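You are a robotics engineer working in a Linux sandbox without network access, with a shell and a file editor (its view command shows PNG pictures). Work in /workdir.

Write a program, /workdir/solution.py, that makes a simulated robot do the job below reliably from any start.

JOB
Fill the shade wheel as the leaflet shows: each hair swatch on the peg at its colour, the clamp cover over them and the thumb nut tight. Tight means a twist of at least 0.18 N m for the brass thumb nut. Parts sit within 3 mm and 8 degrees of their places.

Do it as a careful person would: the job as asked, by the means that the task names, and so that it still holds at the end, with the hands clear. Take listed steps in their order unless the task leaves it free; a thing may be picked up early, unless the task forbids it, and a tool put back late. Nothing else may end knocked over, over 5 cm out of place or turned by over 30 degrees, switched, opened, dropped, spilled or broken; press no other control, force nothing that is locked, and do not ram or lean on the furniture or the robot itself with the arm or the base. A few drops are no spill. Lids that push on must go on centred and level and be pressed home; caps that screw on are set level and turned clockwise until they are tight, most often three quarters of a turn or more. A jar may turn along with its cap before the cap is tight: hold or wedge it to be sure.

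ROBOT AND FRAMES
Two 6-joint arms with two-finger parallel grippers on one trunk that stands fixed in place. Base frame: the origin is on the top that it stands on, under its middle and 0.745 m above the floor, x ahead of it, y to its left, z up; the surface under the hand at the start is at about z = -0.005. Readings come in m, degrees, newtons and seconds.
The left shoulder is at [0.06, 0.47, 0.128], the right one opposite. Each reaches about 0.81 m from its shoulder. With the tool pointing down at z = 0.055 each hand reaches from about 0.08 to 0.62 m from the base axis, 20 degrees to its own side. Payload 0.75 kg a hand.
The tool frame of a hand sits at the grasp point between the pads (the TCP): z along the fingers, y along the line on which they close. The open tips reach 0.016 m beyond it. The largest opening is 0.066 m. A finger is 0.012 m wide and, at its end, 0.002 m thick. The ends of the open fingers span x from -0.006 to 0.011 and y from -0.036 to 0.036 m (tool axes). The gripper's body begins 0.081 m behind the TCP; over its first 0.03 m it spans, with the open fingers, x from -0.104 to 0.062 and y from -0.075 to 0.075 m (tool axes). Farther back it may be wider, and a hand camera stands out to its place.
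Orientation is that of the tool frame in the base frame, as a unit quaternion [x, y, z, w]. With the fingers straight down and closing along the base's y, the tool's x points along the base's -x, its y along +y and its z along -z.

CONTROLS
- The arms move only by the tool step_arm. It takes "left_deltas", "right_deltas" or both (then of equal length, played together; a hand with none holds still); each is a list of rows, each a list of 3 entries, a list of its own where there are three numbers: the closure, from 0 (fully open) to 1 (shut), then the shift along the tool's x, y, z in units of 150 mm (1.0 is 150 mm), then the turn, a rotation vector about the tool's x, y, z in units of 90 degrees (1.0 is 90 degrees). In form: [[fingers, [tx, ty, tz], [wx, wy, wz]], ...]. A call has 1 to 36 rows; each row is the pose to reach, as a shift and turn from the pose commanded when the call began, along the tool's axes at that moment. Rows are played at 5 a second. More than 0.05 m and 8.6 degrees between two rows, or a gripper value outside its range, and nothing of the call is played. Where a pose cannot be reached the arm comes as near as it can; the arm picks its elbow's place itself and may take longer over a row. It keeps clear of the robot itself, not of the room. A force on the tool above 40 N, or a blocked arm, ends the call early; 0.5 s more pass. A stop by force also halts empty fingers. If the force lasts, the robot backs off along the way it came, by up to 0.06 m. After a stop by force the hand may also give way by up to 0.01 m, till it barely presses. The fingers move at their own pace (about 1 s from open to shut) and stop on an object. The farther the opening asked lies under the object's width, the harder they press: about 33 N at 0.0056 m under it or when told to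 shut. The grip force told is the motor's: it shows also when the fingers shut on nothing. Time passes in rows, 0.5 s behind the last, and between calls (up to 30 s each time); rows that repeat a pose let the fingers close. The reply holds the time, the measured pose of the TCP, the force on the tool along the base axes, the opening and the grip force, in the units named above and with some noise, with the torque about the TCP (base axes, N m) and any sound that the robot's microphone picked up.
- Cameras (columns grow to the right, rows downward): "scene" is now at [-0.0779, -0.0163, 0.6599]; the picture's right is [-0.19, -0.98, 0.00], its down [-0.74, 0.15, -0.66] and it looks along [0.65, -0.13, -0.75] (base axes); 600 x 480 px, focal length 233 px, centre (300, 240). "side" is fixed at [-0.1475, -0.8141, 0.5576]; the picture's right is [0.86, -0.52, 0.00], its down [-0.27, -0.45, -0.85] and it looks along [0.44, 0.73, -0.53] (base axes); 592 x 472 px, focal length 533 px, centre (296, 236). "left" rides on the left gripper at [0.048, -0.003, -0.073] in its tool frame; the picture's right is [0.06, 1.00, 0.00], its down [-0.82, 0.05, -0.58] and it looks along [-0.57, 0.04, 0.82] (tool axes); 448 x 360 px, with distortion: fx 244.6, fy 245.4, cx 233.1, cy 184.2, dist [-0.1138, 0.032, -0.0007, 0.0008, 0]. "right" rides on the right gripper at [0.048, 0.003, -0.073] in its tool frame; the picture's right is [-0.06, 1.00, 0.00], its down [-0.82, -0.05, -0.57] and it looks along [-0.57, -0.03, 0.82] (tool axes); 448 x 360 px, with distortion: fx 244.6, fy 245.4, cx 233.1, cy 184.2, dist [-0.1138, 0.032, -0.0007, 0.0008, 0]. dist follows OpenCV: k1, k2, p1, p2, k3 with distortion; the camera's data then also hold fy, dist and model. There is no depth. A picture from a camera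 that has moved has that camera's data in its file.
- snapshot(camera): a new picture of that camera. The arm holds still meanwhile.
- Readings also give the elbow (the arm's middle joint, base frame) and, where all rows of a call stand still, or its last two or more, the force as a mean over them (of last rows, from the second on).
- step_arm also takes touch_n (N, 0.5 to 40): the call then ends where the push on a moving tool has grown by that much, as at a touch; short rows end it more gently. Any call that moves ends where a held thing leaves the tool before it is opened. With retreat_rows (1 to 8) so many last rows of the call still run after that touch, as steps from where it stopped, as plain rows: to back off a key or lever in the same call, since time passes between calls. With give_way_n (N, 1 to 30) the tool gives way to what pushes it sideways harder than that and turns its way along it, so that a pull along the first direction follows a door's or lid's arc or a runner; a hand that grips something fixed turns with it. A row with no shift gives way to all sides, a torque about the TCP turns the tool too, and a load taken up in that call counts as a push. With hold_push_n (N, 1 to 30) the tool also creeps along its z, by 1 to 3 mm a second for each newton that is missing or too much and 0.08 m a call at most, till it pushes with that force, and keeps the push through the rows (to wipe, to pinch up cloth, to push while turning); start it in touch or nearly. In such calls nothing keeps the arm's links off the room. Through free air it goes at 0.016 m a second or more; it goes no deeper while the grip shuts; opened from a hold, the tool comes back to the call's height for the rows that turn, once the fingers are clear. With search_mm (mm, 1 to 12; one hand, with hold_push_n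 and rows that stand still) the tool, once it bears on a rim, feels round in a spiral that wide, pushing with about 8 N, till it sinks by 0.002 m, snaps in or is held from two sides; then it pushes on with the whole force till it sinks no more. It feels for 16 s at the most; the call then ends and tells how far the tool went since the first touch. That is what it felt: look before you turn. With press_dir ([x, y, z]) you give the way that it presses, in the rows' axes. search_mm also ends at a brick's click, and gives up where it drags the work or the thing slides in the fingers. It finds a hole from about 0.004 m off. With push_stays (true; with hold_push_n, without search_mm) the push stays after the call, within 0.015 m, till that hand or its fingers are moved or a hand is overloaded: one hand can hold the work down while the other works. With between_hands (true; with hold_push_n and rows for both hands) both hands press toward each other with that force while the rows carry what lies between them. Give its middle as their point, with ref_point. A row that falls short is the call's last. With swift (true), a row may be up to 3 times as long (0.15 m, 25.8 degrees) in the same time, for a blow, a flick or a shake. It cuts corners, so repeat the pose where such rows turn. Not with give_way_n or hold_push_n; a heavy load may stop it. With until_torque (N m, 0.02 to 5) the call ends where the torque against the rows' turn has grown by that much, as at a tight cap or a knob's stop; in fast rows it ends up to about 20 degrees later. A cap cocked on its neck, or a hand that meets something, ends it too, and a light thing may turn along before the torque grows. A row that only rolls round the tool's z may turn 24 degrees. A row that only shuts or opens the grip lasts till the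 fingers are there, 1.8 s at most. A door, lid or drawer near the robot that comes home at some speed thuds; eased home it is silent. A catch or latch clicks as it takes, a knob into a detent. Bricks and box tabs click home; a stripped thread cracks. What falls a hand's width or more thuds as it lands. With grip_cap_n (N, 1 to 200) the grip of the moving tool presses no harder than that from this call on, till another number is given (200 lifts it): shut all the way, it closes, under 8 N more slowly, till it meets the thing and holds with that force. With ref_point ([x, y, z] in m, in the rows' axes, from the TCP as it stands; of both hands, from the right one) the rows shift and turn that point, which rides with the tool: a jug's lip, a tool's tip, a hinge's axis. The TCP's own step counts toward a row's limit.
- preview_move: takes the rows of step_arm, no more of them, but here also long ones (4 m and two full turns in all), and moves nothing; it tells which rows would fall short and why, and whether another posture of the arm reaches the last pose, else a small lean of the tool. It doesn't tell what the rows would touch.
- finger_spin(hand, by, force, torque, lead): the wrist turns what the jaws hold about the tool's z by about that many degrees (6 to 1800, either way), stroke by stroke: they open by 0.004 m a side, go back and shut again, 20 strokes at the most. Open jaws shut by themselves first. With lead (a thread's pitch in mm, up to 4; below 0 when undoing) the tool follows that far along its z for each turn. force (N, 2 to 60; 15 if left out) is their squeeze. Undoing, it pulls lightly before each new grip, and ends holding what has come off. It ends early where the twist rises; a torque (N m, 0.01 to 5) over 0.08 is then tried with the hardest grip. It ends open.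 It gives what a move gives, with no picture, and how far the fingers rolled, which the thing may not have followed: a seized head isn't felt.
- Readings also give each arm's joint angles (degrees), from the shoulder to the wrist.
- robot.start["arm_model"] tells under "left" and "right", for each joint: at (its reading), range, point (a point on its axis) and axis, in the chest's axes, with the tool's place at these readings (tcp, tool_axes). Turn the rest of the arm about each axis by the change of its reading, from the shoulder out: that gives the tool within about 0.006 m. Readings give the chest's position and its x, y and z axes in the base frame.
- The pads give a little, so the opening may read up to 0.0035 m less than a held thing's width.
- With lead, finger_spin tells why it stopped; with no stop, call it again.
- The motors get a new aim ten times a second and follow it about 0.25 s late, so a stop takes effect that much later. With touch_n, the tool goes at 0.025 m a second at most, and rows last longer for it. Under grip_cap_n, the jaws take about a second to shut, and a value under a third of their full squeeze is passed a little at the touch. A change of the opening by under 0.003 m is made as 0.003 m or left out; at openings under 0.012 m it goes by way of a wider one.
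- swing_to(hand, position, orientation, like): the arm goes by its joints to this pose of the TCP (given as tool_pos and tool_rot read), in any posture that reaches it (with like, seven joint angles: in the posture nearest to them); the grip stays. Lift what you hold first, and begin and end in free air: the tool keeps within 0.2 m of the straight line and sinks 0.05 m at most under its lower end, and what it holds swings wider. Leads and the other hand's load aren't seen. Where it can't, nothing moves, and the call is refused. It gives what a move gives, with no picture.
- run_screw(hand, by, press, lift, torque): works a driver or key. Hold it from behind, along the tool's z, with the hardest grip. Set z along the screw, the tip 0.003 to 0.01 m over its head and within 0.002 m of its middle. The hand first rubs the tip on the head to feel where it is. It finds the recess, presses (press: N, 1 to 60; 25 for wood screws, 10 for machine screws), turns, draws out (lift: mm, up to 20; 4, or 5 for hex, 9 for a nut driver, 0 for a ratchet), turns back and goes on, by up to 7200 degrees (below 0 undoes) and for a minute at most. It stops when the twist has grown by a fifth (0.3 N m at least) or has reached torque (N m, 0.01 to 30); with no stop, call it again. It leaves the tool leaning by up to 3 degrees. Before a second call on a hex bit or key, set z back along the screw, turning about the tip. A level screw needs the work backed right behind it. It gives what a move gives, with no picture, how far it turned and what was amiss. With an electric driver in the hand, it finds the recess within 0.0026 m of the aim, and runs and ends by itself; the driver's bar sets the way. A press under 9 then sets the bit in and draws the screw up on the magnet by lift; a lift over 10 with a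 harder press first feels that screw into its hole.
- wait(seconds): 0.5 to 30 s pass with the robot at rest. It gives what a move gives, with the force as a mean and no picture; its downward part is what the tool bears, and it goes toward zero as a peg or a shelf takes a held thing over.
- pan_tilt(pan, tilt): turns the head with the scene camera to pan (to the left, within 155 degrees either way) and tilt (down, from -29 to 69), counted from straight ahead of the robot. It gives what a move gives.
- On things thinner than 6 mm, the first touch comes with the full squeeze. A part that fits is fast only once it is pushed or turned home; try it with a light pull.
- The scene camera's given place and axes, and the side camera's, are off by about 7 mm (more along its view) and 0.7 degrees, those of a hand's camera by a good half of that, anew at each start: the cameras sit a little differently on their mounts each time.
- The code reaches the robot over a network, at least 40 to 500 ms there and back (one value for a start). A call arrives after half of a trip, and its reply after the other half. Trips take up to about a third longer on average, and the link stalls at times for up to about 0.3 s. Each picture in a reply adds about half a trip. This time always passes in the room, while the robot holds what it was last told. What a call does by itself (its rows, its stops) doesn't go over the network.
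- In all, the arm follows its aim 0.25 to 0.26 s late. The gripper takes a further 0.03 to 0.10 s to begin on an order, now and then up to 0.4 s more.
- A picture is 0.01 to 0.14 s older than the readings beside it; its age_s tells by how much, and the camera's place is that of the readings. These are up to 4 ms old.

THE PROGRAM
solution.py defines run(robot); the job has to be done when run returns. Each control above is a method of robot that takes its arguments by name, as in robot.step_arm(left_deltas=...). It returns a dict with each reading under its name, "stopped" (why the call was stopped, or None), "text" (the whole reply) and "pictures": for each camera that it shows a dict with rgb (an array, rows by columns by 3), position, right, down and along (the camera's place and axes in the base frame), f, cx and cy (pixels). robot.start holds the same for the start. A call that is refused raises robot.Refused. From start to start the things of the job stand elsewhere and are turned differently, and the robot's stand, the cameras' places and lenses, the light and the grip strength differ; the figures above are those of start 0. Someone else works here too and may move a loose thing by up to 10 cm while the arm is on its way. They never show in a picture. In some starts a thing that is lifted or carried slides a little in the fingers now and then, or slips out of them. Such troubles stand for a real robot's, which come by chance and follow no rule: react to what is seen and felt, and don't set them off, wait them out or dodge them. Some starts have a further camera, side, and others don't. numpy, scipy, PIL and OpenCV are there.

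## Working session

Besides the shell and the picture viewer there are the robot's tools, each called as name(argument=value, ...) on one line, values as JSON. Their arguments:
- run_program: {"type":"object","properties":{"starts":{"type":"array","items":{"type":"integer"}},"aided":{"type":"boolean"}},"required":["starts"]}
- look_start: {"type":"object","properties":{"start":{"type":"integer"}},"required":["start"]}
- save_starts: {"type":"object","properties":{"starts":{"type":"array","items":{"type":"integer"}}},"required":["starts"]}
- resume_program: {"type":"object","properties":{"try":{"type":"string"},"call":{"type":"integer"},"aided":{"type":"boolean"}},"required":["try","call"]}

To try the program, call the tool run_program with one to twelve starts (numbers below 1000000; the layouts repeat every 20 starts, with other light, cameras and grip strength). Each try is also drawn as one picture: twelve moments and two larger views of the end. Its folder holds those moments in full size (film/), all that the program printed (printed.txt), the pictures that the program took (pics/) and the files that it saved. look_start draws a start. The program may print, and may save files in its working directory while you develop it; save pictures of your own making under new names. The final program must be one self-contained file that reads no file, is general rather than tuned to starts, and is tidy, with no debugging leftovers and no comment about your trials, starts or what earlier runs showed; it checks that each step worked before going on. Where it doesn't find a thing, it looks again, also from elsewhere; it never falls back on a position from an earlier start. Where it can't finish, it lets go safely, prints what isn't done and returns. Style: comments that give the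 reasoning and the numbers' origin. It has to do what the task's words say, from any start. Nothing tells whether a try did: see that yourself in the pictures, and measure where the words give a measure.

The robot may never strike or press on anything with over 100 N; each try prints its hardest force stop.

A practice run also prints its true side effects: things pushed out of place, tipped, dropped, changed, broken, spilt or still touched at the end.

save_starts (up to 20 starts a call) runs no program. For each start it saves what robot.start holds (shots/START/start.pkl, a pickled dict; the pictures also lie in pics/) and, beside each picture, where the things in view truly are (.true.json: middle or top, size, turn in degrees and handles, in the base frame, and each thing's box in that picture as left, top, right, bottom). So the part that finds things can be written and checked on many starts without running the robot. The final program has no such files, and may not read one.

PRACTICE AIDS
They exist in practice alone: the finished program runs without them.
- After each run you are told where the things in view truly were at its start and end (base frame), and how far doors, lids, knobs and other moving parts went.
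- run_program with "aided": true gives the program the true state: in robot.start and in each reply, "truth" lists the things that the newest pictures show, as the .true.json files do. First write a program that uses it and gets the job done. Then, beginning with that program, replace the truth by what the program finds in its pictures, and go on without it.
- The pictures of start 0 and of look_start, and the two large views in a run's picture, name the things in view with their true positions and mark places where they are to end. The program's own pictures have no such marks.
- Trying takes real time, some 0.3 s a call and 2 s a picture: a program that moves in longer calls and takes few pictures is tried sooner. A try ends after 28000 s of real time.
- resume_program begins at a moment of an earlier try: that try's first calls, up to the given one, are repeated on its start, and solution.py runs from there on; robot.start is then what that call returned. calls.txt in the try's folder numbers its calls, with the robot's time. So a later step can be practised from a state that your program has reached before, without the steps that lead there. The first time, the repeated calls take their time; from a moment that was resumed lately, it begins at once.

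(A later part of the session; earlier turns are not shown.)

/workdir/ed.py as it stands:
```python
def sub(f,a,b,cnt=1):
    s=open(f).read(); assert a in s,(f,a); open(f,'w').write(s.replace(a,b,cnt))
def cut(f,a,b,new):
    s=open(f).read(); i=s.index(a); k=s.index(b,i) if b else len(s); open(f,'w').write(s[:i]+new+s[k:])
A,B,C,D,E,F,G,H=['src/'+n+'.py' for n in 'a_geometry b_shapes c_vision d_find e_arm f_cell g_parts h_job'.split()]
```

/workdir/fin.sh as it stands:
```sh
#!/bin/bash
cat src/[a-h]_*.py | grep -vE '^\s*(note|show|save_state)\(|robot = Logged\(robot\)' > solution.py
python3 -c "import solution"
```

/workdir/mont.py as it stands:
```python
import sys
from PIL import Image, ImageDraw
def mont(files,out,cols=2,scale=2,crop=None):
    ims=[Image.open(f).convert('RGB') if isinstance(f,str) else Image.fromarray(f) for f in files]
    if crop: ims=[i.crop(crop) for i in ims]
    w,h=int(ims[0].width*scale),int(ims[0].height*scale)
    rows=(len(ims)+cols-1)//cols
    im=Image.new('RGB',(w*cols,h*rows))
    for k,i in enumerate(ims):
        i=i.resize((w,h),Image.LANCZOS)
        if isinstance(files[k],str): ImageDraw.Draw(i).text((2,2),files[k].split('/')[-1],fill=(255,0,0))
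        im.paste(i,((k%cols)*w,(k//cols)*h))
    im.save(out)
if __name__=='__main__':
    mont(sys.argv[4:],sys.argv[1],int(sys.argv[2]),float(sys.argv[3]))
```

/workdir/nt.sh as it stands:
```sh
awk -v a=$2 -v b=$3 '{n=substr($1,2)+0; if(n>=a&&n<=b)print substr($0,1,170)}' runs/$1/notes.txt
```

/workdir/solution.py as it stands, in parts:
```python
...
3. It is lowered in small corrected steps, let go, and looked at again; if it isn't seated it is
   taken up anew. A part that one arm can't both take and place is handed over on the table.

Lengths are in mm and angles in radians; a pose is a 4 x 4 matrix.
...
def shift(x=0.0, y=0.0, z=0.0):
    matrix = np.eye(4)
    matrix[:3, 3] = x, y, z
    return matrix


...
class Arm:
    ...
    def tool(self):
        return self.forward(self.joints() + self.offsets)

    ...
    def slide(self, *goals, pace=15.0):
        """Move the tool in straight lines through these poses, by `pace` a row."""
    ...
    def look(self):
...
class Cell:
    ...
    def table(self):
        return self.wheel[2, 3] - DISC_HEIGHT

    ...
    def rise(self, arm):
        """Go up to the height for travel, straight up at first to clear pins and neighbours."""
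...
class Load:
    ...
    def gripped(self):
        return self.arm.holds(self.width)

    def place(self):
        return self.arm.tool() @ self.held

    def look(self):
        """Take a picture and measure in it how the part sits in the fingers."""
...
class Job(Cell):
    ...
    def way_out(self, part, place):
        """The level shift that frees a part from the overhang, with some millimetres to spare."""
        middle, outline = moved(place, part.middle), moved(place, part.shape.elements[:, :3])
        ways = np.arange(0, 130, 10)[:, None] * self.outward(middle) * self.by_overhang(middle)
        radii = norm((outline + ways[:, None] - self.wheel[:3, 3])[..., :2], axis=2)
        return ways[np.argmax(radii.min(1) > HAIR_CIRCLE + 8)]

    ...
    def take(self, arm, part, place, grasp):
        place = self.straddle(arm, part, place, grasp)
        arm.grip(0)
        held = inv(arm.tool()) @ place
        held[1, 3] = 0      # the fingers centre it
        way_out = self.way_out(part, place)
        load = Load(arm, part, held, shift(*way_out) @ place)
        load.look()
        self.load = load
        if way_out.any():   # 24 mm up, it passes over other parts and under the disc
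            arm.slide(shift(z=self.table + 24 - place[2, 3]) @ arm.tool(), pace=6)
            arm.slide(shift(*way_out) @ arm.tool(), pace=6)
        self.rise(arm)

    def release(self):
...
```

run_program(starts=[14061,15062,16063])

```text
start 14061: the program ran to its end; ended at 1203 s after 955 calls; force stops 0; side effects: none; picture: runs/048_start14061/film.png
truly, at the start (base frame, m): shade wheel stand middle [0.352, -0.015, 0.029], turned 104.0 degrees; red hair swatch middle [0.276, -0.224, 0.007], turned -11.0 degrees; orange hair swatch middle [0.248, -0.372, 0.007], turned -11.0 degrees; yellow hair swatch middle [0.319, 0.262, 0.007], turned -6.0 degrees; green hair swatch middle [0.238, -0.421, 0.007], turned -11.0 degrees; teal hair swatch middle [0.335, 0.411, 0.007], turned -6.0 degrees; blue hair swatch middle [0.308, 0.162, 0.007], turned -6.0 degrees; purple hair swatch middle [0.266, -0.273, 0.007], turned -11.0 degrees; pink hair swatch middle [0.324, 0.311, 0.007], turned -6.0 degrees; white hair swatch middle [0.285, -0.175, 0.007], turned -11.0 degrees; grey hair swatch middle [0.257, -0.322, 0.007], turned -11.0 degrees; brown hair swatch middle [0.33, 0.361, 0.007], turned -6.0 degrees; black hair swatch middle [0.313, 0.212, 0.007], turned -6.0 degrees; clamp cover middle [0.419, 0.183, 0.004], turned -6.0 degrees; brass thumb nut middle [0.38, -0.24, 0.004], turned -65.0 degrees; cream parts board middle [0.374, 0.281, -0.003], turned -96.0 degrees
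truly, at the end (base frame, m): shade wheel stand middle [0.353, -0.02, 0.029], turned 100.0 degrees; red hair swatch middle [0.276, -0.032, 0.038], turned -171.0 degrees; orange hair swatch middle [0.281, 0.008, 0.038], turned 159.0 degrees; yellow hair swatch middle [0.303, 0.04, 0.038], turned 129.0 degrees; green hair swatch middle [0.339, 0.056, 0.038], turned 100.0 degrees; teal hair swatch middle [0.379, 0.053, 0.038], turned 70.0 degrees; blue hair swatch middle [0.412, 0.03, 0.038], turned 40.0 degrees; purple hair swatch middle [0.429, -0.007, 0.038], turned 9.0 degrees; pink hair swatch middle [0.425, -0.046, 0.038], turned -20.0 degrees; white hair swatch middle [0.402, -0.08, 0.038], turned -51.0 degrees; grey hair swatch middle [0.365, -0.096, 0.038], turned -81.0 degrees; brown hair swatch middle [0.326, -0.092, 0.038], turned -111.0 degrees; black hair swatch middle [0.293, -0.069, 0.038], turned -141.0 degrees; clamp cover middle [0.352, -0.02, 0.05], turned 61.0 degrees; brass thumb nut middle [0.353, -0.02, 0.066], turned 125.0 degrees; green parts board middle [0.314, -0.308, -0.003], turned -101.0 degrees
shoved teal swatch 102 call 193
shoved blue swatch 111 call 254
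shoved purple swatch 115 call 343
shoved pink swatch 96 call 420
shoved white swatch 111 call 489
white swatch: it isn't where it was
shoved grey swatch 110 call 615
shoved brown swatch 115 call 699
shoved black swatch 108 call 781
Done: the wheel is filled and clamped tight.

start 15062: the program ran to its end; ended at 1483 s after 968 calls; force stops 0; side effects: none; picture: runs/048_start15062/film.png
truly, at the start (base frame, m): shade wheel stand middle [0.261, -0.065, 0.039], turned 67.0 degrees; red hair swatch middle [0.258, -0.277, 0.017], turned -2.0 degrees; orange hair swatch middle [0.254, -0.427, 0.017], turned -2.0 degrees; yellow hair swatch middle [0.302, 0.23, 0.017], turned -11.0 degrees; green hair swatch middle [0.252, -0.476, 0.017], turned -2.0 degrees; teal hair swatch middle [0.331, 0.377, 0.017], turned -11.0 degrees; blue hair swatch middle [0.283, 0.132, 0.017], turned -11.0 degrees; purple hair swatch middle [0.257, -0.327, 0.017], turned -2.0 degrees; pink hair swatch middle [0.312, 0.279, 0.017], turned -11.0 degrees; white hair swatch middle [0.26, -0.227, 0.017], turned -2.0 degrees; grey hair swatch middle [0.255, -0.377, 0.017], turned -2.0 degrees; brown hair swatch middle [0.322, 0.328, 0.017], turned -11.0 degrees; black hair swatch middle [0.293, 0.181, 0.017], turned -11.0 degrees; clamp cover middle [0.413, 0.173, 0.014], turned -101.0 degrees; brass thumb nut middle [0.392, -0.3, 0.014], turned -117.0 degrees; cream parts board middle [0.359, 0.244, 0.006], turned -101.0 degrees
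truly, at the end (base frame, m): shade wheel stand middle [0.263, -0.067, 0.039], turned 64.0 degrees; red hair swatch middle [0.194, -0.033, 0.048], turned 154.0 degrees; orange hair swatch middle [0.22, -0.003, 0.048], turned 123.0 degrees; yellow hair swatch middle [0.258, 0.01, 0.048], turned 93.0 degrees; green hair swatch middle [0.297, 0.002, 0.048], turned 63.0 degrees; teal hair swatch middle [0.327, -0.025, 0.048], turned 34.0 degrees; blue hair swatch middle [0.339, -0.063, 0.048], turned 4.0 degrees; purple hair swatch middle [0.331, -0.102, 0.048], turned -26.0 degrees; pink hair swatch middle [0.306, -0.131, 0.048], turned -56.0 degrees; white hair swatch middle [0.267, -0.145, 0.048], turned -86.0 degrees; grey hair swatch middle [0.229, -0.136, 0.048], turned -117.0 degrees; brown hair swatch middle [0.199, -0.11, 0.048], turned -147.0 degrees; black hair swatch middle [0.186, -0.072, 0.048], turned -177.0 degrees; clamp cover middle [0.263, -0.068, 0.06], turned -39.0 degrees; brass thumb nut middle [0.263, -0.067, 0.076], turned -112.0 degrees; green parts board middle [0.309, -0.353, 0.006], turned -92.0 degrees
shoved teal swatch 116 call 168
shoved blue swatch 115 call 284
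shoved purple swatch 133 call 376
shoved pink swatch 110 call 436
shoved white swatch 102 call 521
white swatch: it has to be taken in another way
shoved grey swatch 108 call 605
shoved brown swatch 122 call 687
shoved black swatch 126 call 770
Done: the wheel is filled and clamped tight.

start 16063: the program ran to its end; ended at 1486 s after 1043 calls; force stops 0; side effects: none; picture: runs/048_start16063/film.png
truly, at the start (base frame, m): shade wheel stand middle [0.309, -0.119, 0.033], turned -176.0 degrees; red hair swatch middle [0.261, -0.309, 0.011], turned -5.0 degrees; orange hair swatch middle [0.248, -0.458, 0.011], turned -5.0 degrees; yellow hair swatch middle [0.302, 0.217, 0.011], turned -13.0 degrees; green hair swatch middle [0.244, -0.508, 0.011], turned -5.0 degrees; teal hair swatch middle [0.334, 0.364, 0.011], turned -13.0 degrees; blue hair swatch middle [0.28, 0.12, 0.011], turned -13.0 degrees; purple hair swatch middle [0.256, -0.358, 0.011], turned -5.0 degrees; pink hair swatch middle [0.312, 0.266, 0.011], turned -13.0 degrees; white hair swatch middle [0.265, -0.259, 0.011], turned -5.0 degrees; grey hair swatch middle [0.252, -0.408, 0.011], turned -5.0 degrees; brown hair swatch middle [0.323, 0.315, 0.011], turned -13.0 degrees; black hair swatch middle [0.291, 0.169, 0.011], turned -13.0 degrees; clamp cover middle [0.415, 0.119, 0.008], turned -126.0 degrees; brass thumb nut middle [0.397, -0.292, 0.008], turned 34.0 degrees; cream parts board middle [0.359, 0.23, 0.0], turned -103.0 degrees
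truly, at the end (base frame, m): shade wheel stand middle [0.309, -0.122, 0.033], turned 180.0 degrees; red hair swatch middle [0.31, -0.2, 0.042], turned -90.0 degrees; orange hair swatch middle [0.271, -0.189, 0.042], turned -120.0 degrees; yellow hair swatch middle [0.243, -0.161, 0.042], turned -150.0 degrees; green hair swatch middle [0.232, -0.122, 0.042], turned 180.0 degrees; teal hair swatch middle [0.243, -0.083, 0.042], turned 150.0 degrees; blue hair swatch middle [0.271, -0.055, 0.042], turned 119.0 degrees; purple hair swatch middle [0.311, -0.046, 0.042], turned 89.0 degrees; pink hair swatch middle [0.349, -0.056, 0.042], turned 60.0 degrees; white hair swatch middle [0.376, -0.084, 0.042], turned 30.0 degrees; grey hair swatch middle [0.387, -0.123, 0.042], turned 0.0 degrees; brown hair swatch middle [0.376, -0.161, 0.042], turned -30.0 degrees; black hair swatch middle [0.348, -0.189, 0.042], turned -60.0 degrees; clamp cover middle [0.31, -0.123, 0.054], turned -71.0 degrees; brass thumb nut middle [0.309, -0.122, 0.07], turned 32.0 degrees; green parts board middle [0.307, -0.388, 0.0], turned -95.0 degrees
yellow swatch: it isn't where it was
shoved teal swatch 102 call 224
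shoved blue swatch 96 call 287
shoved purple swatch 122 call 346
shoved pink swatch 110 call 422
shoved white swatch 109 call 509
shoved grey swatch 144 call 588
grey swatch: it isn't in the fingers as it should be
grey swatch: it isn't in the fingers as it should be
grey swatch: it isn't in the fingers as it should be
grey swatch: it isn't in the fingers as it should be
grey swatch: it isn't in the fingers as it should be
shoved brown swatch 122 call 701
shoved black swatch 103 call 781
Done: the wheel is filled and clamped tight.
```

```bash
cd /workdir && ./nt.sh 048_start16063 586 625 | grep -v sighting; ls runs/048_start16063/dbg | awk '{n=substr($1,1,4)+0; if(n>=588&&n<=612)print}'; grep -c DRAG runs/048_*/notes.txt; grep -h -A1 "  drag" runs/048_*/notes.txt | cut -c1-120
```

```text
[588 864s] SHOVED grey swatch 144.04 174.58 -152.91
[590 866s] plan grey swatch 0.11 0.05 0.00
[590 866s]   grasp right (28.5, 10, False)
[593 873s] relocate [-1.66 -0.74 -2.82  0.04  0.01  1.91] 0.81 26 26 inf -4.87
[596 876s] relocate [ 0.18 -0.17 -0.68 -0.01  0.02  0.25] 0.87 54 53 inf -5.54
[597 878s]    at -3.40 [-0.21 -0.29 -0.46] [1.40 4.00 6.70] 319.68
[600 880s] held [-0.22  0.12  0.02 -0.06  0.83 -1.01] 0.42 17 17 10.80
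[600 880s] SETBACK grey swatch it isn't in the fingers as it should be
[607 890s] plan grey swatch 0.78 0.32 0.00
[607 890s]   grasp right (28.5, 15, False)
[610 898s] relocate [-0.31  1.32 -0.70 -0.04 -0.11 -2.98] 0.94 32 32 0.31 -6.20
[613 901s] relocate [-0.02  0.04 -0.49  0.01  0.03  0.10] 0.88 58 56 inf -6.69
[614 903s]    at -4.12 [-0.32  0.97  0.17] [-0.10  3.60  8.30] 314.71
[617 905s] held [ 0.08  0.57 -0.05 -0.16  0.20 -0.72] 0.38 15 13 10.80
[617 905s] SETBACK grey swatch it isn't in the fingers as it should be
[624 915s] plan grey swatch 0.36 0.30 0.00
[624 915s]   grasp right (28.5, 10, False)
0593_part.jpg
0596_part.jpg
0600_held.jpg
0610_part.jpg
runs/048_start14061/notes.txt:11
runs/048_start15062/notes.txt:9
runs/048_start16063/notes.txt:10
[354 441s]   drag [242.36  84.83   3.66] [-4.10 10.80  4.40]
[355 444s]   drag [201.59 105.70  -0.87] [  5.60 -11.70  -0.90]
[360 451s] sighting Swatch [200.63 109.08  -6.84  -0.01   0.02 -63.67] [('purple', 0.2), ('blue s', 67.3)] 0.18
--
[529 670s]   drag [233.27  45.85   2.21] [-4.10 10.60  4.70]
[530 674s]   drag [194.84  74.65  -0.66] [  3.90 -12.80   1.00]
[535 680s] sighting Swatch [ 265.68   87.71   -8.61    0.11   -0.01 -171.40] [('white ', 0.4), ('grey s', 5.4)] 0.16
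--
[630 808s]   drag [249.65  66.71   4.30] [-4.80 11.10  4.60]
[631 812s]   drag [207.04  86.17  -0.39] [  3.70 -10.80  -1.30]
[636 818s] sighting Swatch [209.20  89.08  -6.26  -0.05   0.03 -75.61] [('grey s', 0.9), ('white ', 4.1)] 0.16
--
[785 1222s]   drag [ 142.90 -103.52   16.07] [-1.60  2.20  6.60]
[786 1226s]   drag [  98.30 -114.99   10.46] [0.60 9.80 0.10]
[791 1233s] sighting Swatch [ 86.51 -57.98   1.13   0.02   0.02 -80.01] [('black ', 1.1), ('grey s', 14.0)] 0.16
--
[362 524s]   drag [190.92 -79.20   9.12] [ -1.90 -12.10   4.60]
[363 528s]   drag [145.61 -94.27   5.31] [ 1.50 10.90 -0.20]
[368 535s] sighting Swatch [140.80 -72.93  -5.07   0.07   0.05 -87.50] [('purple', 0.6), ('blue s', 60.2)] 0.12
--
[526 772s]   drag [210.99 -29.59   6.80] [-3.50 17.60  2.60]
[527 776s]   drag [175.91   0.97   2.95] [  3.30 -16.90  -2.50]
[533 786s] sighting Swatch [176.51   1.20  -5.57   0.00   0.06 -90.75] [('white ', 0.3), ('grey s', 5.6)] 0.14
```

```bash
cd /workdir && d=runs/048_start16063/dbg; python3 mont.py /tmp/m.png 2 0.6 $d/0596_part.jpg $d/0600_held.jpg
```

```text
(no output)
```

View /tmp/m.png

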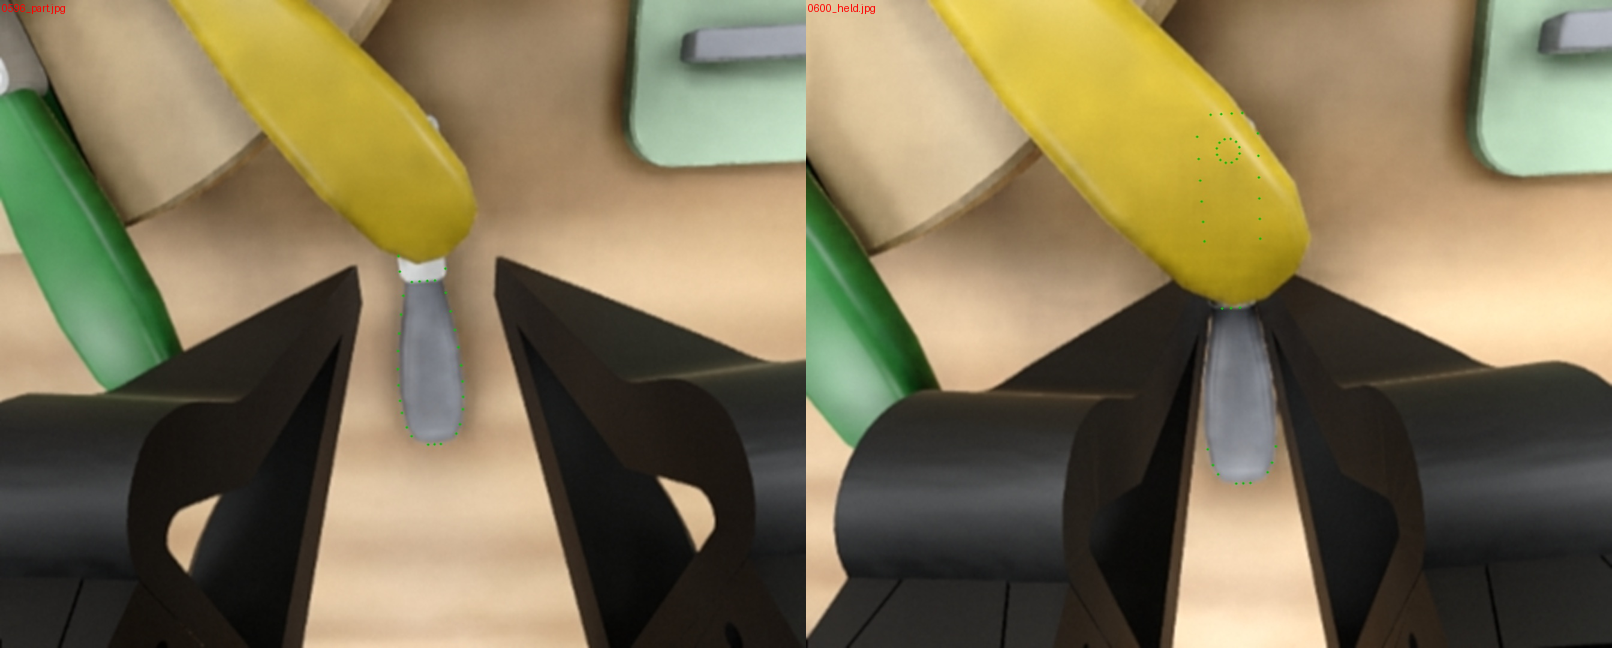

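```bash
cd /workdir && cat > /tmp/e4.py <<'EOF'
from ed import *
sub(H, '''        load.look()
        self.load = load
        if way_out.any():   # 24 mm up, it passes over other parts and under the disc
            arm.slide(shift(z=self.table + 24 - place[2, 3]) @ arm.tool(), pace=6)
            arm.slide(shift(*way_out) @ arm.tool(), pace=6)
        self.rise(arm)
''', '''        if way_out.any() and load.gripped():
            self.load = load
            # 24 mm up, it passes over other parts and under the disc.
            arm.slide(shift(z=self.table + 24 - place[2, 3]) @ arm.tool(), pace=6)
            arm.slide(shift(*way_out) @ arm.tool(), pace=6)
        load.look()
        self.load = load
        self.rise(arm)
''')
sub(A, '''   taken up anew. A part that one arm can't both take and place is handed over on the table.
''', '''   taken up anew. A part that one arm can't both take and place is handed over on the table, and
   one that has got under the wheel is drawn out first.
4. The nut is turned until the wrist feels it resist and the camera sees it down on the cover.
''')
EOF
python3 - < /tmp/e4.py && ./fin.sh && wc solution.py && awk 'length>100{print FILENAME": "FNR}' solution.py; python3 -m pyflakes solution.py 2>&1 | head; grep -nE 'note\(|show\(|save_state|Logged|DBG|\bU\b|open\(' solution.py; cat > un.py <<'EOF'
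import re,ast,collections
s=open('solution.py').read(); t=ast.parse(s); c=collections.Counter(re.findall(r'[A-Za-z_]\w*',s))
for n in ast.walk(t):
    nm=getattr(n,'name',None) or getattr(n,'id',None) or getattr(n,'attr',None) or getattr(n,'arg',None)
    if nm and c[nm]==1 and (isinstance(n,(ast.FunctionDef,ast.ClassDef,ast.arg)) or isinstance(getattr(n,'ctx',None),ast.Store)): print('unused',nm,n.lineno)
EOF
python3 un.py; cp -r src src_bak5; sed -n '/^class Job/,/def see_wheel/p' solution.py
```

```text
 1820 11150 89472 solution.py
python3.13: No module named pyflakes
unused _grasp 1051
class Job(Cell):
    def __init__(self, robot):
        super().__init__(robot)
        self.parts = [Swatch(*entry) for entry in enumerate(COLOURS)]
        self.parts += [Cover("clamp cover", shift(z=COVER_SEAT)),
                       Nut("thumb nut", shift(z=NUT_START))]
        self.sightings = []
        self.sweep = 0          # counts the views of the sweep over the table
        self.load = None

    def loose_parts(self):
        return [part for part in self.parts if not part.seated]

    def nearest_arm(self):
        return min(self.arms, key=lambda arm: norm((arm.tool() - self.wheel)[:3, 3]))

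    def arm_for(self, point):
        return min(self.arms, key=lambda arm: norm(point - arm.shoulder))

    # The wheel and its swatches stand out over the table, and a part may come to lie beneath.

    def overhang(self):
        """The disc and the hair on it, each as a list of points."""
        disc = np.vstack([circle(65, 0, 24), circle(92, 0, 48), circle(92, -6, 48)])
        hair = [moved(part.seat, part.shape.solids[1]) for part in self.parts[:12] if part.seated]
        return [moved(self.wheel, solid) for solid in [disc] + hair]

    def outward(self, point, angle=0):
        """The level direction from the wheel to a point, turned by so many degrees."""
        return moved(turn("z", angle * DEG), unit((point - self.wheel[:3, 3]) * (1, 1, 0)))

    def by_overhang(self, points):
        """Are they below the wheel's face, and within half a swatch of the hair's ends?"""
        x, y, z = np.moveaxis(points - self.wheel[:3, 3], -1, 0)
        return (z < -15) & (np.hypot(x, y) < HAIR_CIRCLE + 50)

    def hide_overhang(self, picture):
        for solid in self.overhang():
            picture.hide(picture.hull(moved(inv(picture.camera), solid)))

    def finger_gap(self, tools, opening):
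        """How far the fingers stay from the overhang; they widen from the tips up, as in JAWS."""
        x, y, z = np.moveaxis(carried(inv(tools), np.vstack(self.overhang())) - TIP, -1, 0)
        return np.max([z, x - 5 + 0.25 * z, -x - 5 + 0.42 * z,
                       abs(y) - opening / 2 - 1.5 + 0.43 * z], 0).min(-1)

    def descent_gap(self, tools, part):
        """The same on their way down to a part, as far open as they may then be."""
        descent = np.array([shift(z=height) @ tools for height in (0, 20, 40)])
        return self.finger_gap(descent, part.width + 28).min(0)

    def way_out(self, part, place):
        """The level shift that frees a part from the overhang, with some millimetres to spare."""
        middle, outline = moved(place, part.middle), moved(place, part.shape.elements[:, :3])
        ways = np.arange(0, 130, 10)[:, None] * self.outward(middle) * self.by_overhang(middle)
        radii = norm((outline + ways[:, None] - self.wheel[:3, 3])[..., :2], axis=2)
        return ways[np.argmax(radii.min(1) > HAIR_CIRCLE + 8)]

    # Looking.

    def see_wheel(self, picture, part=None, place=None):
```

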